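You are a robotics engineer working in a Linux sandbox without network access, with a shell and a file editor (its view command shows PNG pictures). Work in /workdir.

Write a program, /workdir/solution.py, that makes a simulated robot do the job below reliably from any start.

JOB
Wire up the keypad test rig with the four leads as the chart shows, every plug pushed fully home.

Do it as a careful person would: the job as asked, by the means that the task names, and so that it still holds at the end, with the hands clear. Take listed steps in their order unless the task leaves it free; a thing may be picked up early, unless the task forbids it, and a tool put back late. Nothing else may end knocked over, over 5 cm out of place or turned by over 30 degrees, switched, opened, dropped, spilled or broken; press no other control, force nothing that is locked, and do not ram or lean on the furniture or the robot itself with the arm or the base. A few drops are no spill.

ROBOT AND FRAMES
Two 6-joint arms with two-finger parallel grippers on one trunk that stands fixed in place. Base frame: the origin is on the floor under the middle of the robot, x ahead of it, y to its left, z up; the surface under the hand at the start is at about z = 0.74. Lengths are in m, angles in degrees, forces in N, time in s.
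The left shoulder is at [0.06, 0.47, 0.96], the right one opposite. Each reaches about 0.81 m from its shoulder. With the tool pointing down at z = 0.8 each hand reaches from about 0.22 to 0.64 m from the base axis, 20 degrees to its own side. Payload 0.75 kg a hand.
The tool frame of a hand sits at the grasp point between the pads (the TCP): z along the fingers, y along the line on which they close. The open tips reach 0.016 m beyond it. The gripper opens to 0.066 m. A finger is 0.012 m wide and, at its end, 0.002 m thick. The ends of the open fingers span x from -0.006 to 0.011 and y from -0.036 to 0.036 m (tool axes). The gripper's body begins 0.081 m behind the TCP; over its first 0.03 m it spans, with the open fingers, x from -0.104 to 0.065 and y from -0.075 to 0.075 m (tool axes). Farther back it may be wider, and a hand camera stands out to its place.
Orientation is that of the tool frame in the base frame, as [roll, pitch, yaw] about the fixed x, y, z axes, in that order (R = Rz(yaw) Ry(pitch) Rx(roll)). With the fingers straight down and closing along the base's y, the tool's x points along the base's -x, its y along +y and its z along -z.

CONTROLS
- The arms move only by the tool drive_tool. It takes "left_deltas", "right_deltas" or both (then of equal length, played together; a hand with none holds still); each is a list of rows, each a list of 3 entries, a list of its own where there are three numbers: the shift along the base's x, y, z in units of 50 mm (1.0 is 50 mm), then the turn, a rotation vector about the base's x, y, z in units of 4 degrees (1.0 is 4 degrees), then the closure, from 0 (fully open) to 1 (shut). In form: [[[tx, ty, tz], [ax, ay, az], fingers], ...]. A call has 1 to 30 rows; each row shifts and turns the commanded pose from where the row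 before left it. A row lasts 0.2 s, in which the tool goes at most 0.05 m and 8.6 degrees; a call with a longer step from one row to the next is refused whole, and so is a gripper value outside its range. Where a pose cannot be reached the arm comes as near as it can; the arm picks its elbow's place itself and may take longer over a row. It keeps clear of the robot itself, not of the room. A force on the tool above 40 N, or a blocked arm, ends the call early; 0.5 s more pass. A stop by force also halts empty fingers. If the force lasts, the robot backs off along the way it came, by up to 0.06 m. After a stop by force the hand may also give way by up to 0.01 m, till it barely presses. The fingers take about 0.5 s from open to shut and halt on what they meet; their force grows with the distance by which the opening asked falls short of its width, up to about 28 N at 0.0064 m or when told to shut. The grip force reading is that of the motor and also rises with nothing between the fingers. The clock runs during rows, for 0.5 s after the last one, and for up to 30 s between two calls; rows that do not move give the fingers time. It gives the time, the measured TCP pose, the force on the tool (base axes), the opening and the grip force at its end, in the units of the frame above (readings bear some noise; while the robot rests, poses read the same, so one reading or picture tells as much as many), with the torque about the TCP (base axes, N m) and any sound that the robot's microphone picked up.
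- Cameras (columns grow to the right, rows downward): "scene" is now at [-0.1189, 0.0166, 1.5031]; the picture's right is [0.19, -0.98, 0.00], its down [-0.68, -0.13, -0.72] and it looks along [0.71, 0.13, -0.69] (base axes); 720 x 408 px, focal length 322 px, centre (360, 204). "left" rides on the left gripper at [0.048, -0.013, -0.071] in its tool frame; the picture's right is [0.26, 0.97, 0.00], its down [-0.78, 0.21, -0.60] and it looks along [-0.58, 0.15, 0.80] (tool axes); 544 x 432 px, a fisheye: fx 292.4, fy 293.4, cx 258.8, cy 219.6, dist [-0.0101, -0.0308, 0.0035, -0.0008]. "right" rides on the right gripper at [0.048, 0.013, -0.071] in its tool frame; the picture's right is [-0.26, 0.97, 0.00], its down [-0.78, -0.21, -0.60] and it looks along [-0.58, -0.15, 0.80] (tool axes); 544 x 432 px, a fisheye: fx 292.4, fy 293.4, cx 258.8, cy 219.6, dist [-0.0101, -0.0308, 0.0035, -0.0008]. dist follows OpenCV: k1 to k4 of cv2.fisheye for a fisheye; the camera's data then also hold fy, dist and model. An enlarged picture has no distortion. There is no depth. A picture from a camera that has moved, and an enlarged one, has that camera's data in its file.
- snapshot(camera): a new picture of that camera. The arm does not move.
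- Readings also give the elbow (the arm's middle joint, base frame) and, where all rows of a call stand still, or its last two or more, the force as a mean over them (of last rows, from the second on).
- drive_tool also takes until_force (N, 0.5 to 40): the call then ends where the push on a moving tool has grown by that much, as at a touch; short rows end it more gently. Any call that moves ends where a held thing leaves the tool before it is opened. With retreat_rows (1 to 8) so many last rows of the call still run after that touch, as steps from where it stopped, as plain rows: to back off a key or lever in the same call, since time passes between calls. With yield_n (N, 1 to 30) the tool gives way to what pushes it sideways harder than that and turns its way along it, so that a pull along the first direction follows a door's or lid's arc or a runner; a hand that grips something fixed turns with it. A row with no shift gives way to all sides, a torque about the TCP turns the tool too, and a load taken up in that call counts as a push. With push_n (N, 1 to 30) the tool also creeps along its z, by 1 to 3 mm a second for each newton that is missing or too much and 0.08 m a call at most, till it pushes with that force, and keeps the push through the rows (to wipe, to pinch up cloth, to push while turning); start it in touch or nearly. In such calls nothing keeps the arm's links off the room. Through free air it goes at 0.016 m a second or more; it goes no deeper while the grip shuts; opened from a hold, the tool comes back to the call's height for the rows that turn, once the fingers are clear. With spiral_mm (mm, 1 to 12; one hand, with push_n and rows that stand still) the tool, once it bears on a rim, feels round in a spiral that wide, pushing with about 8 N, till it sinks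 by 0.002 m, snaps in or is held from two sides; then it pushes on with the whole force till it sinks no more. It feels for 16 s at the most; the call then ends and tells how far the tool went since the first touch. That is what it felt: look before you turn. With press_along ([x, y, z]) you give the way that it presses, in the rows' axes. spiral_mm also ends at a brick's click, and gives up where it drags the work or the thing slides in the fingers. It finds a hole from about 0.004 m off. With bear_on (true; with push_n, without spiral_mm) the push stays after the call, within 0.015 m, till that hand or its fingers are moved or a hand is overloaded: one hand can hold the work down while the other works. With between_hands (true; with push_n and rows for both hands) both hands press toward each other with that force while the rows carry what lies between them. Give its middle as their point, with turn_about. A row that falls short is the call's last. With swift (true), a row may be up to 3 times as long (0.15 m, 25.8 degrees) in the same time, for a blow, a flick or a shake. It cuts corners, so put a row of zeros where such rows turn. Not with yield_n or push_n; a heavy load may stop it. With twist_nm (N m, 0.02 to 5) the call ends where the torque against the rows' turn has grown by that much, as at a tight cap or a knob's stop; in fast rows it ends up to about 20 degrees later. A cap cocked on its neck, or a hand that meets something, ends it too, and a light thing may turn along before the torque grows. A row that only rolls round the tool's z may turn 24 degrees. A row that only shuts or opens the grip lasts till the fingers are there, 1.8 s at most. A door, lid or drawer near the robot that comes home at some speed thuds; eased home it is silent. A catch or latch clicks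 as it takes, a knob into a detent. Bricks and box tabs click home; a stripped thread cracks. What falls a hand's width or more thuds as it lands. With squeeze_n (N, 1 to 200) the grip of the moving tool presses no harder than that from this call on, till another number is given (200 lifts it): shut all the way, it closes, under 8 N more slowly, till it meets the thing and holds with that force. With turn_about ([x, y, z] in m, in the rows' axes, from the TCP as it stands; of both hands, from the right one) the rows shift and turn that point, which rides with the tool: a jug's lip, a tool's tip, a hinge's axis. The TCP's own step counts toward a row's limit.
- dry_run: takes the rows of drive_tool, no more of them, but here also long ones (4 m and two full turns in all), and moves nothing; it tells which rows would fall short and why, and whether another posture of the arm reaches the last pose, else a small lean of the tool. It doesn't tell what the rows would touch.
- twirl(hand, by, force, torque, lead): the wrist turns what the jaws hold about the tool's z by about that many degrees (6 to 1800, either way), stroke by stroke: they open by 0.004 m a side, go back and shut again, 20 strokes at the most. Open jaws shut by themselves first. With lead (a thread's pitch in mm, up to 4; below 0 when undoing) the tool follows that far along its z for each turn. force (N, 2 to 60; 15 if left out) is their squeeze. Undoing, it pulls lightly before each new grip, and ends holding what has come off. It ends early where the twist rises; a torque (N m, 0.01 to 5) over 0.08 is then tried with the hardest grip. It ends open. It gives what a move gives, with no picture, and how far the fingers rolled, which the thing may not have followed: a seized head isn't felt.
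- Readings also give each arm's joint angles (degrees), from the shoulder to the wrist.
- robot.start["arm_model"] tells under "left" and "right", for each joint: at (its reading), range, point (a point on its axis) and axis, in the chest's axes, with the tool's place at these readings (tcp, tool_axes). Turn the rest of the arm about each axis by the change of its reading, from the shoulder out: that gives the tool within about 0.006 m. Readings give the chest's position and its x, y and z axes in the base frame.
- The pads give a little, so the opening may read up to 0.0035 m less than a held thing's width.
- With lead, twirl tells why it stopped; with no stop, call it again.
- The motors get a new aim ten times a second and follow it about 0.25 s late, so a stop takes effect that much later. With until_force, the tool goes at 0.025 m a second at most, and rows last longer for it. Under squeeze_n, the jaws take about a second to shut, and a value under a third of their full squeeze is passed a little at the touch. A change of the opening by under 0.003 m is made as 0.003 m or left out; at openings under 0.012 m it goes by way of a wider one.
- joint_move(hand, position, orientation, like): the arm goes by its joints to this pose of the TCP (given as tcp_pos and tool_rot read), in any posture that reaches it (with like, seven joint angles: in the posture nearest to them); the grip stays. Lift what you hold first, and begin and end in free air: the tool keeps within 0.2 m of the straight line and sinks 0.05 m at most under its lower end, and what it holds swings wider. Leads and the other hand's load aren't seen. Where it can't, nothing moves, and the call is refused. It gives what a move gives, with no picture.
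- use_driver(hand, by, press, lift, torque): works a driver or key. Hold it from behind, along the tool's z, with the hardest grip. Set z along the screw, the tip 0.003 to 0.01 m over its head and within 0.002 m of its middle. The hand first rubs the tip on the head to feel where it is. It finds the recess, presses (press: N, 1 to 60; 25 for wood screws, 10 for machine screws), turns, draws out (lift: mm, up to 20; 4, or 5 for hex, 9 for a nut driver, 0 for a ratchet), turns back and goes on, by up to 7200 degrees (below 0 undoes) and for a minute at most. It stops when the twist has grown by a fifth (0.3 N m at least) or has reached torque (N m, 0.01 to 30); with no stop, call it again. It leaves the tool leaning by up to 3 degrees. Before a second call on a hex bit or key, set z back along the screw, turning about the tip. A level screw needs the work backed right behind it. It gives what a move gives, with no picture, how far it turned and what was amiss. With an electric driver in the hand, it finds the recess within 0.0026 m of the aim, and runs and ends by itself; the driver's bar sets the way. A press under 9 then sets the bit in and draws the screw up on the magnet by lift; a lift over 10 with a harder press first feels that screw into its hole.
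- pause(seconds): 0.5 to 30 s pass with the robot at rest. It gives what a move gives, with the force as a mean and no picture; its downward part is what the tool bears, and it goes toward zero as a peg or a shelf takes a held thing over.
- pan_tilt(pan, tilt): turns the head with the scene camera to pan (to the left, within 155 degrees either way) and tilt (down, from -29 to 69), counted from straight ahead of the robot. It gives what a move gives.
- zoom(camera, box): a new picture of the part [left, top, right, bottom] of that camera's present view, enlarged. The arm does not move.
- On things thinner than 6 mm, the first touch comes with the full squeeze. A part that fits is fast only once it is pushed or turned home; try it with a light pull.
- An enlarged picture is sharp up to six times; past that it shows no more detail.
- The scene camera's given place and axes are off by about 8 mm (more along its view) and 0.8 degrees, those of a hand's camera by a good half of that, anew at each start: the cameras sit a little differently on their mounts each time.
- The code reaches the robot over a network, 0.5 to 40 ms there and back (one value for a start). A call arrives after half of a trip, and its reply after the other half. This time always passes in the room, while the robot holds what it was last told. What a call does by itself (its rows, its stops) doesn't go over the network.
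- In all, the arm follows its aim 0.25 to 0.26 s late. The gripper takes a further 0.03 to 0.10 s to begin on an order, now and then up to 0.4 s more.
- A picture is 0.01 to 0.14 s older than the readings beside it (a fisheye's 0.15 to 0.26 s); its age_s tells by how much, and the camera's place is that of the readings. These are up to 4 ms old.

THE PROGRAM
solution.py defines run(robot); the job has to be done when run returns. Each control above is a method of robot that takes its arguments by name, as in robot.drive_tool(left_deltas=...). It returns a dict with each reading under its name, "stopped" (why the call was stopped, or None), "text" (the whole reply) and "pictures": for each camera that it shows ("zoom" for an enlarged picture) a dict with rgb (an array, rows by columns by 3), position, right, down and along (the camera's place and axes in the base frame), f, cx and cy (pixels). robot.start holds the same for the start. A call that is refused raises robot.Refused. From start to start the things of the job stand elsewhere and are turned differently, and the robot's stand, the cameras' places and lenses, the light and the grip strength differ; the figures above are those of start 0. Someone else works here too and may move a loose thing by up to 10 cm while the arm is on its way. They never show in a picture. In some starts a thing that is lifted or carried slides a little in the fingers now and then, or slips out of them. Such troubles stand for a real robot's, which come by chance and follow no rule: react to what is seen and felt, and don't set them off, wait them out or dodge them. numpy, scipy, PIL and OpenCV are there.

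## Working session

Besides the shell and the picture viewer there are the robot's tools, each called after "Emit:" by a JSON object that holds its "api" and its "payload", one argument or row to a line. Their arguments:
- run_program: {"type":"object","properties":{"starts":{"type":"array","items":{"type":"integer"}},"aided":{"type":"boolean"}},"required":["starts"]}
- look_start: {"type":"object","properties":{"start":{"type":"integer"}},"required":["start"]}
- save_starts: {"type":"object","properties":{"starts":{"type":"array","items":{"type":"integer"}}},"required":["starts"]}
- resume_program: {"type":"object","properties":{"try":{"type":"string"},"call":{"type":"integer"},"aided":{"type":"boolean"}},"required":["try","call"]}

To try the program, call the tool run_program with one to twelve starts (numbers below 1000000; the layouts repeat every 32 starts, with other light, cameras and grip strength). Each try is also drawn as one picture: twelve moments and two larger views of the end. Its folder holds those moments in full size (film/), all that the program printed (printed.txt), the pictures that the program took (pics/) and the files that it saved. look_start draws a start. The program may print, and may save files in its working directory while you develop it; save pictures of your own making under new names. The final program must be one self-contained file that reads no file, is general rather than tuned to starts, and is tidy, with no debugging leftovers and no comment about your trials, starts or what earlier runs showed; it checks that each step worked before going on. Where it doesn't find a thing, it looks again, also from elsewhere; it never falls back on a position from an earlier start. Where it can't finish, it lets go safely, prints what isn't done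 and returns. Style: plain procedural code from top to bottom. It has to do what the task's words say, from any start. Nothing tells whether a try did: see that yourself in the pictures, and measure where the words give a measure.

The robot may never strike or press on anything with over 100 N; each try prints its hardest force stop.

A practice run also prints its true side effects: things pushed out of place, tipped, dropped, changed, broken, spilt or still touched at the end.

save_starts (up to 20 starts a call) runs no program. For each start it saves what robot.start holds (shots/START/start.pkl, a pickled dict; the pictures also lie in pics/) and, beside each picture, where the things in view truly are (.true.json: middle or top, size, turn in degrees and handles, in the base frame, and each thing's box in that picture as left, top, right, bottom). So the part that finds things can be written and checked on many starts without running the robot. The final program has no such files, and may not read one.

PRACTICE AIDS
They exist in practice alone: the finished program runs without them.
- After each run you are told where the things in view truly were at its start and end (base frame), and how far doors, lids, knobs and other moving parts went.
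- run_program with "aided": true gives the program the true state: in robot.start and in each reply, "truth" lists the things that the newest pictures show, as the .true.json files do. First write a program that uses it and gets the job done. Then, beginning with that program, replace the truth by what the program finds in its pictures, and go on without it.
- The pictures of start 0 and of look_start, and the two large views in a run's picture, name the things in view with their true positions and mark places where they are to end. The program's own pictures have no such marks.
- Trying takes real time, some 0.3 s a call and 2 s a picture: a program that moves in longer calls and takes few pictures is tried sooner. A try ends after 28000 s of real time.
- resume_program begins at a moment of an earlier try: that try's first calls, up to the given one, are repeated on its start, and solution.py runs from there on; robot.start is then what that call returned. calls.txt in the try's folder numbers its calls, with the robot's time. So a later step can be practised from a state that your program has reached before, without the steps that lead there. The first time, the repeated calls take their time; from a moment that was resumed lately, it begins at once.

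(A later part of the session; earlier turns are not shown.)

```bash
cd /workdir/dev; cat p2_rig.py p2b_bench.py
```

```text
from p1_vision import *

# Rig frame: origin on the fixture's front, midway along its row of sockets; x into the boxes, z up.
SOCKET_HEIGHT = 0.045
SOCKETS = {"A": 0.328, "B": 0.276, "C": 0.224, "TRIG": 0.172, "ROWS": 0.078, "COLS": 0.026,
           "START": -0.026, "LAMP": -0.078, "5 V": -0.169, "12 V": -0.221}
SOCKET_RADIUS = {"TRIG": 0.0022, "START": 0.0022, "LAMP": 0.0034, "5 V": 0.0034, "12 V": 0.0034}
# Middle, width, top, paint, ink, and the print (text, left, right, top, bottom in mm from the middle).
BOXES = [
    (0.250, 0.230, 0.079, (155, 158, 150), (35, 35, 33),
     [("MATRIX", -70.2, -5, 73.2, 60.8), ("TESTER", 0.4, 70.1, 73.2, 60.8), ("", -57.5, 57.5, 54.4, 34.1),
      ("A", -83, -73, 27.5, 16.6), ("B", -30.7, -20.8, 27.5, 16.6), ("C", 21, 30.8, 27.5, 16.6),
      ("TRIG", 60.2, 95.3, 27.5, 16.6)]),
    (0.0, 0.230, 0.056, (45, 78, 120), (200, 200, 195),
     [("KEYPAD", -77.9, -5.3, 49, 35.6), ("FIXTURE", 1.6, 78.2, 49, 35.6), ("ROWS", -98.7, -56.7, 27.3, 16.7),
      ("COLS", -46.3, -5.3, 27.5, 16.5), ("START", 5.1, 47.6, 27.1, 17.1), ("LAMP", 57.5, 99.4, 27.5, 16.5)]),
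    (-0.195, 0.120, 0.067, (52, 52, 54), (200, 200, 195),
     [("LAMP", -49.2, -10.1, 57.4, 46.5), ("SUPPLY", -5.7, 49.2, 57.4, 46.5), ("5", -37.3, -29.4, 27.5, 16.3),
      ("V", -24.9, -14.6, 27.5, 16.3), ("12", 11.1, 27.4, 27.5, 16.1), ("V", 31.9, 42.2, 27.5, 16.1)]),
]
BOX_DEPTH = 0.13
TEXEL = 0.0005
FACE_CORNER = np.array([0.415, 0.125])
FACE_SIZE = (420, 1440)
# Places of the sockets on the chart, in widths of its blue panel from that panel's middle.
CHART_DOTS = [-1.445, -1.22, -0.99, -0.76, -0.342, -0.116, 0.116, 0.342, 0.74, 0.973]


def texel(y, z):
    return (FACE_CORNER - [y, z]) / TEXEL


def face_point(texels):
    texels = np.asarray(texels, float)
    return np.concatenate([np.zeros_like(texels[..., :1]), FACE_CORNER - texels * TEXEL], -1)


def face_view(picture, rig):
    """The picture as it falls on the plane of the box fronts; rig is the rig's pose in the camera."""
    rows, columns = np.mgrid[:FACE_SIZE[0], :FACE_SIZE[1]]
    return sample(picture["rgb"], project(picture, apply(rig, face_point(np.stack([columns, rows], -1)))))


def detail(rgb, blur=1.0):
    grey = np.log(cv2.cvtColor(rgb, cv2.COLOR_RGB2GRAY).astype(np.float32) + 25)
    return cv2.GaussianBlur(grey, (0, 0), blur) - cv2.GaussianBlur(grey, (0, 0), 6)


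def sketch_faces():
    """A drawing of the three box fronts, and the patches (column, row, half width, half height) with print."""
    fine = 4
    image = np.full((FACE_SIZE[0] * fine, FACE_SIZE[1] * fine, 3), (120, 115, 98), np.uint8)
    patches = []

    def at(y, z):
        return tuple(int(v) for v in np.round((texel(y, z) + 0.5) * fine))

    for middle, width, lid, paint, ink, words in BOXES:
        cv2.rectangle(image, at(middle + width / 2, lid), at(middle - width / 2, -SOCKET_HEIGHT), paint, -1)
        for text, left, right, top, bottom in words:
            (u0, v0), (u1, v1) = at(middle - left / 1000, top / 1000), at(middle - right / 1000, bottom / 1000)
            glyphs = np.zeros((160, 700), np.uint8) if text else np.ones((1, 1), np.uint8)
            if text:
                cv2.putText(glyphs, text, (20, 120), cv2.FONT_HERSHEY_SIMPLEX, 4, 1, 15)
            x, y, w, h = cv2.boundingRect(glyphs)
            image[v0:v1, u0:u1][cv2.resize(glyphs[y:y + h, x:x + w], (u1 - u0, v1 - v0)) > 0] = ink
            patches.append(np.array([u0 + u1, v0 + v1, u1 - u0 + 8 * fine, v1 - v0 + 8 * fine]) // (2 * fine))
    for name, y in SOCKETS.items():
        for rim, paint in ((0.0007, (150, 150, 145)), (0.0, (35, 33, 28))):
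            if name in SOCKET_RADIUS:
                cv2.circle(image, at(y, 0), round((SOCKET_RADIUS[name] + rim) / TEXEL * fine), paint, -1)
            else:
                cv2.rectangle(image, at(y + 0.0064 + rim, 0.0044 + rim), at(y - 0.0064 - rim, -0.0044 - rim), paint, -1)
        patches.append(np.array([*np.round(texel(y, 0)), *((12, 12) if name in SOCKET_RADIUS else (19, 15))], int))
    return cv2.resize(image, FACE_SIZE[::-1], interpolation=cv2.INTER_AREA), np.array(patches)


def likeness(seen, known, patch, reach):
    """How well a patch of the known face fits the seen one, for each shift up to reach texels."""
    u, v, w, h = patch
    window = cv2.getRectSubPix(seen, (int(2 * (w + reach) + 1), int(2 * (h + reach) + 1)), (float(u), float(v)))
    window = window + np.random.default_rng(0).normal(0, 0.002, window.shape).astype(np.float32)
    return cv2.matchTemplate(window, known[v - h:v + h + 1, u - w:u + w + 1], cv2.TM_CCOEFF_NORMED)


def peak(scores):
    """Height of the highest point and its offset from the middle; height 0 if it lies on the border."""
    _, best, _, (u, v) = cv2.minMaxLoc(scores)
    if not (0 < u < scores.shape[1] - 1 and 0 < v < scores.shape[0] - 1):
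        return 0.0, np.zeros(2)
    fraction = [0.5 * (a - b) / min(a - 2 * best + b, -1e-9)
                for a, b in ((scores[v, u - 1], scores[v, u + 1]), (scores[v - 1, u], scores[v + 1, u]))]
    return best, np.array([u, v]) + fraction - (np.array(scores.shape[::-1]) - 1) / 2


def match_face(picture, rig, known, patches, reach, least, blur):
    """Points of the rig that the picture shows, with their pixels."""
    height, width = picture["rgb"].shape[:2]
    pixels = project(picture, apply(rig, face_point(patches[:, :2])))
    patches = patches[((pixels > 0) & (pixels < [width, height])).all(1)]
    seen = detail(face_view(picture, rig), blur)
    maps = [likeness(seen, known, patch, reach) for patch in patches]
    if reach > 20 and maps:
        votes = sum(cv2.dilate(np.maximum(m - 0.5, 0) ** 2, np.ones((7, 7))) for m in maps)
        u, v = cv2.minMaxLoc(cv2.GaussianBlur(votes, (0, 0), 3))[3]
        near = np.hypot(*(np.mgrid[:2 * reach + 1, :2 * reach + 1] - np.array([v, u])[:, None, None])) < 12
        maps = [m - np.float32(0.5) * ~near for m in maps]
    peaks = [peak(m) for m in maps]
    found = [(patch[:2], patch[:2] + shift) for patch, (best, shift) in zip(patches, peaks) if best > least]
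    found = np.reshape(found, (-1, 2, 2))
    return face_point(found[:, 0]), project(picture, apply(rig, face_point(found[:, 1])))


def fit_faces(pictures, guess, sigma, known, patches, reaches, least, blur=1.0):
    """Pose of the rig in a camera from the print on the box fronts, and the rig's points that agree with it."""
    step = np.zeros(6)

    def pose(trial):
        return frame(turn(trial[:3]), trial[3:]) @ guess

    for reach in reaches:
        matches = [match_face(picture, pose(step), known, patches, reach, least, blur) for picture in pictures]
        points = np.vstack([m[0] for m in matches])
        if len(points) < 3:
            return guess, points[:0]

        def miss(trial):
            return np.vstack([(project(picture, apply(pose(trial), p)) - pixels) / picture["f"]
                              * np.linalg.norm(apply(guess, p), axis=1, keepdims=True)
                              for picture, (p, pixels) in zip(pictures, matches)])

        soft = 0.0002 + 0.00004 * reach

        def costs(trial):
            misses = miss(trial).ravel() / soft
            return np.r_[np.sign(misses) * np.sqrt(np.log1p(misses ** 2)) * 1.5, trial / sigma]

        step = least_squares(costs, step, x_scale=[0.02] * 3 + [0.002] * 3).x
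    return pose(step), points[np.linalg.norm(miss(step), axis=1) < 0.0008]


def spot_rig(picture, sketch):
    """Rough place of the rig in the base frame from a wide picture, and how well it fits."""
    (u0, v0), (u1, v1) = texel(0.375, 0.08).astype(int), texel(-0.265, -0.05).astype(int)
    shrink = 6
    drawing = cv2.resize(sketch[v0:v1, u0:u1], None, fx=1 / shrink, fy=1 / shrink, interpolation=cv2.INTER_AREA)
    camera = camera_pose(picture)
    best, place = 0.0, None
    for x in np.arange(0.34, 0.72, 0.02):
        rows, columns = np.mgrid[-12:drawing.shape[0] + 12, :480] * TEXEL * shrink
        top = TABLE_Z + SOCKET_HEIGHT + face_point([u0, v0])[2]
        plane = np.stack([np.full(rows.shape, x), 0.8 - columns, top - rows], -1)
        view = sample(picture["rgb"], project(picture, apply(inverse(camera), plane)))
        _, score, _, (u, v) = cv2.minMaxLoc(cv2.matchTemplate(view, drawing, cv2.TM_CCOEFF_NORMED))
        if score > best:
            ray = plane[v, u] - face_point([u0, v0]) - camera[:3, 3]
            best, place = score, camera[:3, 3] + ray * (TABLE_Z + SOCKET_HEIGHT - camera[2, 3]) / ray[2]
    return place, best


def chart_wiring(picture, rig):
    """The two sockets that the chart joins with each colour, or None if it can't be read."""
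    rows, columns = np.mgrid[-200:100, -300:300] * 0.001
    plane = np.stack([0.28 - 0.26 * rows, 0.04 - columns, 0.21 - 0.97 * rows], -1)
    view = sample(picture["rgb"], project(picture, apply(rig, plane)))
    paper = np.percentile(view[200:260, 200:400].reshape(-1, 3), 70, axis=0) * [1.02, 1.0, 0.88]
    blue = (colour_score(view, paper, "blue") > 0.4).astype(np.uint8)
    blue = cv2.morphologyEx(cv2.morphologyEx(blue, cv2.MORPH_CLOSE, np.ones((5, 5))), cv2.MORPH_OPEN, np.ones((9, 9)))
    count, _, stats, _ = cv2.connectedComponentsWithStats(blue)
    if count < 2:
        return None
    x, y, w, h, _ = stats[1 + stats[1:, 4].argmax()]
    wiring = {colour: [] for colour in HUES}
    for name, dot in zip(SOCKETS, CHART_DOTS):
        stub = cv2.getRectSubPix(view, (21, 9), (float(x + w * (0.5 + dot)), float(y + h + 0.06 * w)))
        scores = {colour: np.median(colour_score(stub, paper, colour).max(1)) for colour in HUES}
        colour = max(scores, key=scores.get)
        if scores[colour] > 0.4:
            wiring[colour].append(name)
    return wiring if all(len(ends) == 2 for ends in wiring.values()) else None
from p2_rig import *

# The map of the bench has a cell for each mm: rows run back from the box fronts, columns from left to right.
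MAP_CORNER = np.array([0.0, 0.53])
MAP_SIZE = (345, 950)
CELL = 0.001


def map_cell(points):
    """Column and row of points of the rig frame."""
    return ((MAP_CORNER - np.asarray(points)[..., :2]) / CELL)[..., ::-1]


def map_point(column, row):
    """The point of the rig frame, at half a plug's height over the bench, that a cell shows."""
    return np.stack([MAP_CORNER[0] - row * CELL, MAP_CORNER[1] - column * CELL, 0 * row + 0.008 - SOCKET_HEIGHT], -1)


def bench_map(pictures, rig):
    """The bench from above, put together from pictures of one camera; rig is the rig's pose in that camera."""
    points = apply(rig, map_point(*np.mgrid[:MAP_SIZE[0], :MAP_SIZE[1]][::-1]))
    view, best = np.zeros((*MAP_SIZE, 3), np.uint8), np.full(MAP_SIZE, 1.0)
    for picture in pictures:
        pixels = project(picture, points)
        off_centre = np.abs(2 * pixels / picture["rgb"].shape[1::-1] - 1).max(2)
        nearer = off_centre < best
        view[nearer], best[nearer] = sample(picture["rgb"], pixels)[nearer], off_centre[nearer]
    return view


def lead_scores(view, bench):
    scores = {colour: colour_score(cv2.GaussianBlur(view, (0, 0), 0.7), bench, colour) for colour in HUES}
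    strongest = np.max(list(scores.values()), axis=0)
    for score in scores.values():
        score[(score < strongest) | (view.max(2) < 0.3 * max(bench))] = 0
        score[:5] = 0
    return scores


def find_plugs(score, colour):
    """Poses in the rig frame of up to two plugs that lie on the bench, with how well each shows."""
    lead = np.clip((score - 0.15) / 0.4, 0, 1)
    rows, columns = np.mgrid[-30:31, -30:31] * CELL
    half = PLUGS[colour]["half"][0]
    headings = np.radians(np.arange(0, 360, 10))
    fits = []
    for heading in headings:
        along = -rows * np.cos(heading) - columns * np.sin(heading)
        across = np.abs(rows * np.sin(heading) - columns * np.cos(heading))
        zones = [(0.55, (np.abs(along) < 0.012) & (across < half - 0.001) & (across > 0.002)),
                 (0.2, (np.abs(along) < 0.012) & (across <= 0.002)),
                 (0.25, (along < -0.016) & (along > -0.026) & (across < 0.002)),
                 (-0.4, (np.abs(along) < 0.014) & (across > half + 0.004) & (across < half + 0.008)),
                 (-0.2, (along < -0.018) & (along > -0.026) & (across > 0.0065) & (across < 0.01)),
                 (-0.4, (along > 0.018) & (along < 0.028) & (across < half))]
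        kernel = sum(weight * zone / zone.sum() for weight, zone in zones).astype(np.float32)
        fits.append(cv2.filter2D(lead, -1, kernel, borderType=cv2.BORDER_CONSTANT))
    fits, plugs = np.array(fits), []
    best = fits.max(0)
    for _ in range(2):
        near_top = np.maximum(fits - best.max() + 0.06, 0)
        _, quality, _, (column, row) = cv2.minMaxLoc(best)
        if quality < 0.55:
            break
        k, r, c = np.nonzero(near_top)
        same = ((np.hypot(r - row, c - column) < 8) & (np.cos(headings[k] - headings[fits[:, row, column].argmax()]) > 0))
        weight = near_top[k, r, c] * same
        axes = turn(UP * np.angle(weight @ np.exp(1j * headings[k])))
        middle = map_point(weight @ c / weight.sum(), weight @ r / weight.sum())
        plugs.append((frame(axes, middle + axes[:, 0] * BODY / 2), quality))
        cv2.circle(best, (column, row), 16, 0.0, -1)
    return plugs
```

```bash
cd /workdir/dev; cat p3_motion.py p4_setup.py
```

```text
from p2b_bench import *

OPEN_GAP = 0.066
FINGERS_DOWN = np.diag([-1.0, 1.0, -1.0])
JOINTS = [0, 1, 3, 4, 5, 6]
STIFFNESS = np.array([115, 210, 300, 50, 50, 40])  # N m / rad
SHOULDER = np.array([0.06, 0.47, 0.96])
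ARM_LENGTH = 0.606
WRIST = np.array([0.0, 0.0, -0.2])  # in the tool frame
AHEAD = np.array([1.0, 0.0, 0.0])
state = {}


def call(control, **arguments):
    reply = getattr(state["robot"], control)(**arguments)
    state["calls"] = state.get("calls", 0) + 1  # DEV
    if "truth" in reply and reply.get("pictures"): state["truth"] = reply["truth"]  # DEV
    if "left_tcp_pos" in reply:
        state["reading"] = reply
    return reply


def read_pose(hand="left"):
    reading = state["reading"]
    return frame(Rotation.from_euler("xyz", reading[hand + "_tool_rot"], degrees=True).as_matrix(),
                 reading[hand + "_tcp_pos"])


def as_read(pose, bias):
    """What the arm reads when the tool is at a pose of the rig frame; bias holds the turn and the shift between them."""
    return frame(bias[:3, :3] @ pose[:3, :3], pose[:3, 3] + bias[:3, 3])


def tool_pose():
    """The tool in the rig frame."""
    pose, bias = read_pose(), state["bias"]
    return frame(bias[:3, :3].T @ pose[:3, :3], pose[:3, 3] - bias[:3, 3])


def learn_bias(pose):
    """Sets the bias from the pose in the rig frame at which the tool is seen to be."""
    read = read_pose()
    state["bias"] = frame(read[:3, :3] @ pose[:3, :3].T, read[:3, 3] - pose[:3, 3])


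def hand_camera():
    return tool_pose() @ inverse(state["mount"])


def tool_force():
    return np.array(state["reading"]["left_contact_force"])


def finger_gap():
    return state["reading"]["left_finger_gap"]


def arm_pose(changes):
    """The tool's pose by the arm's model with the joints turned on by so many rad, and its Jacobian."""
    model, angles = state["robot"].start["arm_model"]["left"], state["reading"]["left_joint angles"]
    link, axes, points = frame(np.eye(3), state["reading"]["chest position"]), [], []
    for joint, change in zip(JOINTS, changes):
        axis, point = np.array(model["axis"][joint]), np.array(model["point"][joint])
        axes.append(link[:3, :3] @ axis)
        points.append(apply(link, point))
        swing = turn(axis * (np.radians(angles[joint] - model["at"][joint]) + change))
        link = link @ frame(swing, point - swing @ point)
    tool = frame(link[:3, :3], apply(link, model["tcp"]))
    return tool, np.vstack([np.cross(axes, tool[:3, 3] - points).T, np.transpose(axes)])


def wind_up(load):
    """How far the command has to lie beyond the tool for the soft joints to put this force and torque on it."""
    tool, jacobian = arm_pose(np.zeros(6))
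    return difference(tool, arm_pose(jacobian.T @ load / STIFFNESS)[0])


def difference(start, goal):
    return np.r_[goal[:3, 3] - start[:3, 3], turn_vector(goal[:3, :3] @ start[:3, :3].T)]


def shifted(pose, shift):
    return frame(pose[:3, :3], pose[:3, 3] + shift)


def aim(heading, tilt, roll=0.0):
    """Tool axes with the fingers tilted toward a heading and closing across it (degrees)."""
    return Rotation.from_euler("ZXY", [heading, roll, -tilt], degrees=True).as_matrix() @ FINGERS_DOWN


def aim_angles(pose, around=0.0):
    """Heading, tilt and roll of the tool, with the heading within half a turn of a given one."""
    heading, roll, tilt = Rotation.from_matrix(pose[:3, :3] @ FINGERS_DOWN).as_euler("ZXY", degrees=True)
    return np.array([(heading - around + 180) % 360 - 180 + around, -tilt, roll])


def posture(pose):
    """Bearing and distance of the wrist from the shoulder, and how far the tool bends down from the forearm."""
    x, y, z = offset = apply(pose, WRIST) - SHOULDER
    radius, distance = np.hypot(x, y), np.linalg.norm(offset)
    forearm = np.arccos(min(1.0, distance / ARM_LENGTH)) - np.arctan2(z, radius)
    tool = np.arctan2(-pose[2, 2], pose[:2, 2] @ offset[:2] / radius)
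    return np.degrees(np.arctan2(y, x)), distance, np.degrees(tool - forearm)


def path(start, goal, pace):
    """Poses up to the goal, at most pace metres apart; the tilt gives way where the wrist would stretch and flip."""
    first, last = (aim_angles(pose, posture(pose)[0]) for pose in (start, goal))
    count = int(max(np.linalg.norm(goal[:3, 3] - start[:3, 3]) / pace, np.abs(last - first).sum() / 6)) + 1
    poses = []
    for share in np.arange(1, count + 1) / count:
        angles, place = first + share * (last - first), start[:3, 3] + share * (goal[:3, 3] - start[:3, 3])
        while angles[1] > 0 and posture(frame(aim(*angles), place))[2] < 5:
            angles[1] -= 1
        poses.append(frame(aim(*angles), place))
    return poses


def drive(steps, hand="left", **options):
    """Plays steps (shift in m, turn in rad) with the hand's present closure."""
    rows = []
    for step in np.array(steps, float):
        parts = int(max(np.linalg.norm(step[:3]) / 0.045, np.degrees(np.linalg.norm(step[3:])) / 8)) + 1
        rows += [[(step[:3] / parts / 0.05).tolist(), (np.degrees(step[3:]) / parts / 4).tolist(), state["closure"]]] * parts
    for first in range(0, len(rows), 30):
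        reply = call("drive_tool", **{hand + "_deltas": rows[first:first + 30]}, **options)
        if reply["stopped"]:
            debug("STOP", reply["stopped"][:90])
            break
    return reply


def rest(rows):
    return [np.zeros(6)] * rows


def travel(*goals, pace=0.025, hand="left"):
    """Moves the hand through poses of the base frame, reckoned from its reading; tells whether nothing stopped it."""
    poses = [read_pose(hand)]
    for goal in goals:
        poses += path(poses[-1], goal, pace)
    return not drive(list(map(difference, poses, poses[1:])) + rest(2), hand)["stopped"]


def move(*goals, pace=0.025):
    """The same for poses of the rig frame."""
    return travel(*(as_read(goal, state["bias"]) for goal in goals), pace=pace)


def want_gap(gap):
    state["closure"] = float(np.clip(1 - gap / OPEN_GAP, 0, 1))


def set_gap(gap):
    want_gap(gap)
    drive(rest(3))


def close_up(camera, point, half):
    """An enlarged picture that shows half metres around a point given in the camera's axes."""
    lens = state["lens"][camera]
    size = np.array(lens["rgb"].shape[1::-1])
    extent = lens["f"] * half / np.linalg.norm(point) * (size / size[1] if camera == "scene" else np.ones(2))
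    extent = np.minimum(extent * max(1.0, size[0] / 12 / extent[0]), size / 2)
    middle = np.clip(project(lens, point), extent, size - extent)
    return call("zoom", camera=camera, box=np.r_[middle - extent, middle + extent].round(1).tolist())["pictures"]["zoom"]
from p3_motion import *

PARKED = {"left": frame(aim(0, 0), [0.24, 0.50, 1.0]), "right": frame(aim(0, 0), [0.26, -0.38, 1.0])}
REACH = 0.578


def grasp_pose(tilt, swing=0.0, roll=0.0):
    """The tool in the frame of a plug on the bench, with the fingers' lower corners down at the bench."""
    rotation = aim(swing, tilt, roll)
    return frame(rotation, [-0.014, 0, 0] + aim(swing, 0, roll) @ [0.006, 0, 0.006] - rotation @ [0.007, 0, 0.016])


def calibrate():
    """Finds how the hand's camera sits to its fingertips, and the colour of the bench in that camera."""
    nominal = state["mount"]
    for place in ([0.27, 0.40, 0.90], [0.30, 0.35, 0.90], [0.27, 0.30, 0.92]):
        want_gap(0.04)
        travel(frame(aim(0, 0), place))
        picture = close_up("left", apply(nominal, [0, 0, 0.008]), 0.045)
        rgb = picture["rgb"].astype(np.float32)
        bench = np.median(rgb[100:220, 140:400].reshape(-1, 3), axis=0)
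        dark = np.clip(3 - 4 * rgb.mean(2) / bench.mean(), 0, 1).astype(np.float32)
        shape = finger_shape(finger_gap())
        guess, _ = spot_shape(picture, dark, shape, nominal)
        mount, share = fit_shape(picture, dark, shape, guess, np.array([0.005] * 3 + [0.01] * 3),
                                 (0.005, 0.003, 0.0015, 0.0008, 0.0005))
        debug("mount", share, (inverse(nominal) @ mount)[:3, 3] * 1000, bench)
        if share > 0.6:
            state["mount"], state["bench"]["left"] = mount, bench
            return True
    return False


def boxes_picture(rig):
    return close_up("scene", apply(rig, [-0.02, 0.08, 0]), 0.18)


def survey_rig():
    """Finds the boxes, learns their fronts and reads the chart, all with the head's camera."""
    sketch, patches = sketch_faces()
    for pan, tilt in ((12, 46), (0, 42), (25, 44), (-20, 44), (45, 44)):
        call("pan_tilt", pan=pan, tilt=tilt)
        wide = state["lens"]["scene"] = call("snapshot", camera="scene")["pictures"]["scene"]
        place, likely = spot_rig(wide, sketch)
        if likely < 0.5:
            continue
        guess = inverse(camera_pose(wide)) @ frame(np.eye(3), place)
        pictures = [close_up("scene", apply(guess, [0, box[0], 0.02]), 0.095) for box in BOXES]
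        seen, points = fit_faces(pictures, guess, np.full(6, 0.03), detail(sketch, 1.6), patches, (40, 12, 5, 4), 0.5, 1.6)
        if len(points) < 0.8 * len(patches):
            continue
        wiring = chart_wiring(close_up("scene", apply(seen, [0.28, 0.04, 0.23]), 0.2), seen)
        if wiring is None:
            continue
        face = face_view(pictures[0], seen)
        for picture, (middle, width, *_) in list(zip(pictures, BOXES))[1:]:
            column = int(texel(middle + width / 2 + 0.01, 0)[0])
            face[:, column:] = face_view(picture, seen)[:, column:]
        known = detail(face)
        printed = np.zeros(FACE_SIZE, np.uint8)
        for u, v, w, h in patches[:-len(SOCKETS)]:
            printed[v - h + 4:v + h - 3, u - w + 4:u + w - 3] = 1
        corners = cv2.goodFeaturesToTrack(known, 400, 0.02, 9, mask=printed, blockSize=9).reshape(-1, 2)
        marks = np.vstack([np.hstack([corners.astype(int), np.full((len(corners), 2), 10)]), patches[-len(SOCKETS):]])
        sockets = {name: face_point(patch[:2] + peak(likeness(known, detail(sketch), patch, 3))[1])
                   for name, patch in zip(SOCKETS, patches[-len(SOCKETS):])}
        floor = np.stack(np.meshgrid(np.arange(-0.25, -0.03, 0.01), np.arange(-0.2, 0.35, 0.01), [-SOCKET_HEIGHT]), -1)
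        state["bench"]["scene"] = np.median(sample(wide["rgb"], project(wide, apply(seen, floor[:, :, 0]))), axis=(0, 1))
        state.update(bias=frame(np.eye(3), place), rig_in_head=seen, face=face, marks=marks, sockets=sockets, wiring=wiring,
                     empty=boxes_picture(seen)["rgb"])
        state["rig0"] = state["bias"]  # DEV
        debug("rig", likely, len(points), place * 1000, len(marks), wiring)
        debug("sockets", np.array([sockets[name][1:] - [y, 0] for name, y in SOCKETS.items()]).T * 1000)
        return True
    return False


def seat_pose(name, back, roll):
    """Pose in the rig's frame of a plug whose body lies this far before a socket."""
    return frame(turn([np.radians(roll), 0, 0]), state["sockets"][name] - [back, 0, 0])


def least_roll(name, bias, grasp):
    """How far to roll a round plug for the arm to reach its socket with neither elbow nor wrist stretched."""
    for roll in range(0, -50, -5):
        distance = posture(as_read(seat_pose(name, 0, roll) @ grasp, bias))[1]
        next_bend = posture(as_read(seat_pose(name, 0.05, roll - 5) @ grasp, bias))[2]
        if name not in SOCKET_RADIUS or distance < REACH - 0.033 or (next_bend < 11 and distance < REACH):
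            break
    return roll


def best_tilt(name, bias):
    """The tilt of the fingers for a socket: less where the wrist would come near to being stretched."""
    return 26 if posture(as_read(seat_pose(name, 0.04, 0) @ grasp_pose(26), bias))[2] > 10 else 20


def register_sockets():
    """Looks at each socket with the empty hand, to learn the bias of the arm's readings just there."""
    known = detail(state["face"])
    want_gap(OPEN_GAP)
    state["tilt"] = {name: best_tilt(name, state["bias"]) for name in SOCKETS}
    names = [name for name in SOCKETS if any(name in ends for ends in state["wiring"].values())]
    for name in names:
        grasp = grasp_pose(state["tilt"][name])
        for back, up, reaches in ((0.075, 0.025, (60, 16, 5)), (0.035, 0.0, (24, 8, 4))):
            roll = least_roll(name, state["bias"], grasp)
            move(shifted(seat_pose(name, back, roll) @ grasp, UP * up))
            guess = inverse(hand_camera())
            picture = close_up("left", apply(guess, state["sockets"][name] + [0, 0, 0.015]), 0.09)
            pose, points = fit_faces([picture], guess, np.array([0.05] * 3 + [0.012] * 3), known, state["marks"],
                                     reaches, 0.7)
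            if len(points) >= 8:
                learn_bias(inverse(pose) @ state["mount"])
            debug("reg", name, roll, len(points), pp(state["bias"]), tool_force(), show=(picture, points, pose))
        state["local"][name] = state["bias"]
    move(shifted(tool_pose(), [-0.06, 0, 0.12]))


def begin(robot):
    state.clear()
    state.update(robot=robot, reading=robot.start, closure=0.0, lens=dict(robot.start["pictures"]), bench={}, local={},
                 seated={}, tried=[])
    state["mount"] = inverse(camera_pose(state["lens"]["left"])) @ read_pose()
    travel(PARKED["right"], hand="right")
    if not calibrate():
        return False
    travel(PARKED["left"])
    return survey_rig()
```

```bash
cd /workdir/dev; cat p5_plan.py p6_plug.py
```

```text
from p4_setup import *

BENCH_MIDDLE = -0.14  # x in the rig frame
CABLE_GAP = 0.022
TRAVEL_Z = 0.115
CARRY_HEIGHT = 0.075
PLATFORM_EDGE, PLATFORM_TOP = 0.18, 0.84
# Rail, camera, motor with wrist, and sensor housing: lower and upper corners in the tool frame.
HAND_BLOCKS = [([-0.02, -0.076, -0.104], [0.032, 0.076, -0.078]), ([0.043, -0.03, -0.095], [0.067, -0.006, -0.071]),
               ([-0.04, -0.04, -0.22], [0.04, 0.04, -0.104]), ([-0.11, -0.022, -0.145], [-0.06, 0.022, -0.105])]


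def block_edges(low, high):
    axes = [np.linspace(a, b, int((b - a) / 0.008) + 2) for a, b in zip(low, high)]
    points = np.stack(np.meshgrid(*axes), -1).reshape(-1, 3)
    return points[(np.isclose(points, low) | np.isclose(points, high)).sum(1) >= 2]


@functools.lru_cache(maxsize=None)
def hand_points(gap):
    fingers = [finger_slice(gap, side, back) for side in (-1, 1) for back in np.arange(0, 0.07, 0.0085)]
    knuckles = ([-0.005, -gap / 2 - 0.036, -0.07], [0.03, gap / 2 + 0.036, -0.03])
    return np.vstack(fingers + [block_edges(*block) for block in HAND_BLOCKS + [knuckles]])


def local_bias(point):
    """The bias of the arm's readings as it was found nearest to a point of the rig frame."""
    return state["local"][min(state["local"], key=lambda name: abs(SOCKETS[name] - point[1]))]


def obstacles():
    """Lower and upper corners, in the rig frame, of the boxes, what stands on them, the wall, the robot and seated plugs."""
    blocks = [([0, middle - width / 2, -1], [BOX_DEPTH, middle + width / 2, lid]) for middle, width, lid, *_ in BOXES]
    blocks += [([0.015, -0.115, -1], [BOX_DEPTH, 0.115, 0.085]), ([-1, 0.54, -1], [1, 1, 1])]
    rig = local_bias([0, 0.1, 0])
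    blocks += [([-1, -1, -1], [PLATFORM_EDGE + 0.01 - rig[0, 3], 1, PLATFORM_TOP + 0.01 - rig[2, 3]])]
    blocks += [([-0.05, SOCKETS[name] - 0.008, -0.012], [0, SOCKETS[name] + 0.008, 0.007]) for name in state["seated"]]
    return np.array(blocks)


def wrist_turn(tool):
    """How far the hand is turned from the arm's bearing at this pose of the rig frame."""
    pose = as_read(tool, local_bias(tool[:3, 3]))
    bearing = posture(pose)[0]
    return aim_angles(pose, bearing)[0] - bearing


def usable(tool, gap, blocks):
    """Whether the arm reaches this pose of the rig frame, with the hand clear of everything."""
    _, distance, bend = posture(as_read(tool, local_bias(tool[:3, 3])))
    if not (0.17 < distance < REACH - 0.004 and 8 < bend < 117 and abs(wrist_turn(tool)) < 162):
        return False
    points = apply(tool, hand_points(gap))
    return np.maximum(blocks[:, :1] - points, points - blocks[:, 1:]).max(2).min() > 0.008


def grasp_gap(colour):
    return 2 * PLUGS[colour]["half"][0] + 0.011


def cable_grasp(heading, roll):
    """The tool in the frame of a piece of cable, with the fingers' lower corners at the cable's middle."""
    rotation = aim(heading, 22, roll)
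    return frame(rotation, -rotation @ [0.005, 0, 0.016])


def covered(mask, pose, xs, ys):
    """The share of a patch in a pose's plane that a mask of the bench map covers."""
    points = np.stack(np.meshgrid(xs, ys, [0.0]), -1)[:, :, 0]
    return sample(mask, map_cell(apply(pose, points))).mean()


def footprint(plug, rear, front, half):
    """A mask of the bench map for a strip along a plug."""
    corners = map_cell(apply(plug, [[rear, -half, 0], [front, -half, 0], [front, half, 0], [rear, half, 0]]))
    return cv2.fillConvexPoly(np.zeros(MAP_SIZE, np.float32), np.round(corners).astype(np.int32), 1)


def plan_grasp(colour, plug, tilt, clutter, blocks):
    """The best way to take a plug so that it can be pushed home: its cost and the tool in the plug's frame."""
    gap = grasp_gap(colour)
    rolls = (0, 8, -8, 16, -16) + (() if PLUGS[colour]["flat"] else (22, -22))
    hemmed = covered(clutter, plug, np.arange(-0.025, -0.006, 0.001), np.arange(-gap / 2 - 0.002, gap / 2 + 0.0025, 0.001))
    crossed = covered(clutter, plug, np.arange(-0.04, 0.014, 0.001), np.arange(-0.01, 0.0105, 0.001))
    for swing, roll in sorted(itertools.product((0, 8, -8, 15, -15), rolls), key=lambda pair: np.hypot(*pair)):
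        grasp = grasp_pose(tilt, swing, roll)
        if usable(plug @ grasp, gap + 0.006, blocks):
            return np.hypot(swing, roll) / 8 + min(150 * hemmed, 9) + min(50 * crossed, 2), grasp
    return None


def trace_cable(score, plug):
    """Poses along the cable, 0.01 m apart from the plug's sleeve on, each with its x toward the plug."""
    score = cv2.GaussianBlur(score, (0, 0), 1.2)
    point, heading = apply(plug, [-BODY - SLEEVE, 0, 0]), np.arctan2(plug[1, 0], plug[0, 0])
    bends, poses, hidden = np.radians(np.arange(-48, 49, 4)), [], 0
    while len(poses) < 30 and hidden < 3:
        backs = -np.stack([np.cos(heading + bends), np.sin(heading + bends), 0 * bends], -1)
        seen = sample(score, map_cell(point + backs[:, None] * np.array([0.008, 0.01, 0.013])[:, None])).mean(1)
        best = np.argmax(seen - 0.15 * np.abs(bends) + 0.15 * (bends == 0) * (seen.max() < 0.2))
        hidden = hidden + 1 if seen[best] < 0.2 else 0
        point, heading = point + 0.01 * backs[best], heading + bends[best]
        poses.append(frame(turn(UP * heading), point))
    return poses[:len(poses) - hidden]


def unit(vectors):
    return vectors / np.maximum(np.linalg.norm(vectors, axis=-1, keepdims=True), 1e-9)


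def plan_drag(plug, held_at, length, room, then=None):
    """Places to take the held part of a lead, best first: the cost of where its plug would lie, and the lead's pose."""
    goals = np.stack(np.meshgrid(np.arange(-0.22, -0.09, 0.02), np.arange(-0.2, 0.41, 0.02)), -1).reshape(-1, 2)
    goals = np.vstack([goals, held_at[:2]])
    rear, front = (np.tile(apply(plug, [x, 0, 0])[:2], (len(goals), 1)) for x in (-BODY - SLEEVE, 0))
    for start, end in [(held_at[:2], goals)] + ([] if then is None else [(goals, then[:2])]):
        for share in np.linspace(0, 1, 30):
            hand = start + share * (end - start)
            rear = hand + unit(rear - hand) * np.minimum(np.linalg.norm(rear - hand, axis=1, keepdims=True), length)
            front = rear + unit(front - rear) * (BODY + SLEEVE)
    axis = unit(front - rear)
    middle = front - axis * BODY / 2
    rig = local_bias([0, 0.1, 0])
    wrist = middle - 0.09 * axis + rig[:2, 3] - SHOULDER[:2]
    cramped = (np.maximum(middle[:, 0] + 0.11, 0) + np.maximum(max(-0.24, 0.3 - rig[0, 3]) - middle[:, 0], 0)
               + np.maximum(np.linalg.norm(wrist, axis=1) - REACH + 0.05, 0) + np.maximum(middle[:, 1] - 0.42, 0)
               + 0.2 * np.maximum(-(unit(wrist) * axis).sum(1) - 0.8, 0))
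    free = sample(room, map_cell(middle)[None])[0]
    costs = 100 * (cramped + 0.7 * np.maximum(0.035 - free, 0)) + 5 * np.linalg.norm(goals - held_at[:2], axis=1)
    headings = np.arctan2(*(rear - goals).T[::-1])
    return [(costs[i], frame(turn(UP * headings[i]), [*goals[i], held_at[2]])) for i in np.argsort(costs)]


def plan_draw(colour, name, plug, grasp, far_plug, room, blocks):
    """Where to take a plug on the way to its socket so that the lead's other plug comes to lie well: cost, tool pose."""
    rear = apply(plug, [-BODY - SLEEVE, 0, 0])
    for cost, goal in plan_drag(far_plug, rear, PLUGS[colour]["cable"] - 0.02, room, state["sockets"][name] - 0.09 * AHEAD):
        tool = shifted(plug @ grasp, goal[:3, 3] - rear + CARRY_HEIGHT * UP)
        if usable(tool, 0.016, blocks):
            return cost, tool
    return 10, None


def tried(colour, kind, pose):
    """How often the same thing was tried at this place before."""
    return sum((colour, kind) == (c, k) and np.linalg.norm(pose[:3, 3] - place) < 0.025 for c, k, place in state["tried"])


def plan_pinch(cable, clutter, blocks):
    """The best way to pinch a piece of cable: cost, the tool in the cable's frame, and the opening of the fingers."""
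    ways = itertools.product((0, 180), (0, 20, -20, 40, -40), (0, 12, -12, 22, -22))
    for end, swing, roll in sorted(ways, key=lambda way: np.hypot(way[1], 2.5 * way[2])):
        gap = CABLE_GAP + 0.00025 * abs(swing)
        grasp = cable_grasp(end + swing, roll)
        between = nudged(cable, [0, 0, np.radians(swing), 0, 0, 0])
        if (covered(clutter, between, np.arange(-0.008, 0.0085, 0.001), np.linspace(-1, 1, 35) * (gap / 2 + 0.003)) < 0.005
                and usable(cable @ grasp, gap, blocks)):
            return np.hypot(swing, 2.5 * roll) / 20, grasp, gap
    return None


def plan_tug(colour, plug, score, clutter, room, blocks):
    """The best way to pull a plug free by its cable: cost, the cable's pose, how to pinch it, and the tool's goal."""
    anchors = [state["sockets"][name] for name in state["wiring"][colour] if name in state["seated"]]
    plans = []
    for count, cable in list(enumerate(trace_cable(score, plug), 1))[1::2]:
        length = 0.01 * count
        spare = PLUGS[colour]["cable"] - length
        pinch = plan_pinch(cable, clutter, blocks) if spare > 0.12 else None
        if pinch is None:
            continue
        effort, grasp, gap = pinch
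        level = cable_grasp(180 * round(aim_angles(grasp)[0] / 180), 0)
        for cost, goal in plan_drag(plug, cable[:3, 3], length, room)[:80]:
            slack = all(np.linalg.norm(goal[:3, 3] - anchor) < spare - 0.04 for anchor in anchors)
            if not (slack and 0.035 < np.linalg.norm(difference(cable, goal)[:3]) < (0.14 if anchors else 0.25)):
                continue
            tools = [tool for tool in (goal @ level, goal @ grasp, frame(cable[:3, :3], goal[:3, 3]) @ grasp)
                     if usable(tool, gap, blocks) and abs(wrist_turn(tool) - wrist_turn(cable @ grasp)) < 120]
            if tools:
                plans.append((cost + effort + 4 * length + 8 * tried(colour, "cable", cable), cable, grasp, gap, tools[0]))
                break
    return min(plans, key=lambda plan: plan[0], default=None)
from p5_plan import *


def finger_cover(gap):
    """Convex parts, in the tool's frame, that take in the fingers and all beside them."""
    return [np.vstack([part, part + [0.002, 0.05 * np.sign(part[0, 1]), 0]]) for parts in finger_shape(gap) for part in parts]


def see_plug(colour, guess, half, sigma):
    """Looks at a plug with the hand's camera; gives its pose in the rig frame, how well it fits, and the picture."""
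    camera = hand_camera()
    guess = inverse(camera) @ guess
    picture = close_up("left", apply(guess, [-0.012, 0, 0]), half)
    score = colour_score(picture["rgb"], state["bench"]["left"], colour)
    shown, hiding = plug_shape(colour)
    fits = []
    for start in (guess, spot_shape(picture, score, (shown, hiding), guess)[0]):
        fingers = [apply(inverse(start) @ state["mount"], part) for part in finger_cover(finger_gap() - 0.001)]
        fits.append(fit_shape(picture, score, (shown, hiding + fingers), start, np.array(sigma)))
    pose, share = fits[1] if fits[1][1] > fits[0][1] + 0.03 else fits[0]
    debug("plug", colour, fits[0][1], fits[1][1], show=(picture, colour, pose))
    return camera @ pose, share, picture


def holds(colour):
    width = 2 * PLUGS[colour]["half"][0]
    return width - 0.0032 < finger_gap() < width + 0.0015


def see_held(colour, held):
    """The pose in the tool's frame of the plug between the fingers (None if it isn't seen), and the picture."""
    twist = 0.03 if PLUGS[colour]["flat"] else 0.001
    for _ in range(3):
        if not holds(colour):
            break
        seen, share, picture = see_plug(colour, tool_pose() @ held, 0.04, [twist, 0.12, 0.03, 0.005, 0.002, 0.005])
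        before, held = held, inverse(tool_pose()) @ seen
        debug("  held", pp(grasp_pose(26) @ held))
        if share > 0.8 or (share > 0.5 and np.linalg.norm(difference(before, held)[:3]) < 0.002):
            return held, picture
    return None, None


def slopes(rgb):
    """Directions of the edges in a picture, much the same however strong the edges are."""
    grey = cv2.GaussianBlur(np.log(cv2.cvtColor(rgb, cv2.COLOR_RGB2GRAY).astype(np.float32) + 25), (0, 0), 0.8)
    slope = np.stack(np.gradient(grey), -1)
    return slope / np.sqrt((slope ** 2).sum(2, keepdims=True) + 0.12 ** 2)


def match_socket(picture, name, colour, held, reach):
    """Matches what shows of a socket and its label between the fingers; gives the likeness and how far off it is."""
    half = PLUGS[colour]["half"]
    pin = block_edges([0, -half[0], -half[1]], [PLUGS[colour]["pin"], half[0], half[1]])
    pin = pin * [1, 0.8, 0.65] if PLUGS[colour]["flat"] else pin * [1, 0.5, 0.5]
    plug = [apply(held, part) for part in plug_shape(colour)[0] + [pin]]
    hidden = silhouette(picture, finger_cover(finger_gap() - 0.001) + plug, state["mount"])
    u, v = np.round(texel(*state["sockets"][name][1:])).astype(int)
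    rows, columns = np.mgrid[v - 70:v + 22, u - 50:u + 50]
    pixels = project(picture, apply(inverse(hand_camera()), face_point(np.stack([columns, rows], -1))))
    shown = cv2.erode(sample(1 - hidden, pixels), np.ones((5, 5))).astype(np.float32)
    seen = slopes(sample(cv2.GaussianBlur(picture["rgb"], (0, 0), 1.8), pixels)) * shown[..., None]
    known = slopes(state["face"][v - 70 - reach:v + 22 + reach, u - 50 - reach:u + 50 + reach])
    energy = cv2.matchTemplate((known ** 2).sum(2), shown, cv2.TM_CCORR) + 20
    likely, shift = peak(cv2.matchTemplate(known, seen, cv2.TM_CCORR) / np.sqrt(energy * ((seen ** 2).sum() + 20)))
    debug("  socket", likely, shift * TEXEL * 1000, keep=(picture, state["bias"], name, colour, held, hand_camera(), finger_gap()))
    return likely, np.r_[0, shift * TEXEL]


def stands_out(picture, name, colour):
    """How far a plug's body stands off its socket, by what has changed in the head's picture; None if it is gone."""
    change = np.abs(picture["rgb"].astype(np.float32) - state["empty"]).max(2)
    score = np.clip(change / np.float32(0.5 * state["bench"]["scene"].max()), 0, 1)
    rig = state["rig_in_head"]
    fits = [fit_shape(picture, score, plug_shape(colour), rig @ seat_pose(name, back, 0),
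                      np.array([0.01, 0.02, 0.02, 0.01, 0.0003, 0.0002]), (0.005, 0.003, 0.002)) for back in (0.002, 0.008)]
    pose, share = max(fits, key=lambda fit: fit[1])
    return -(inverse(rig) @ pose)[0, 3] if share > 0.6 else None
```

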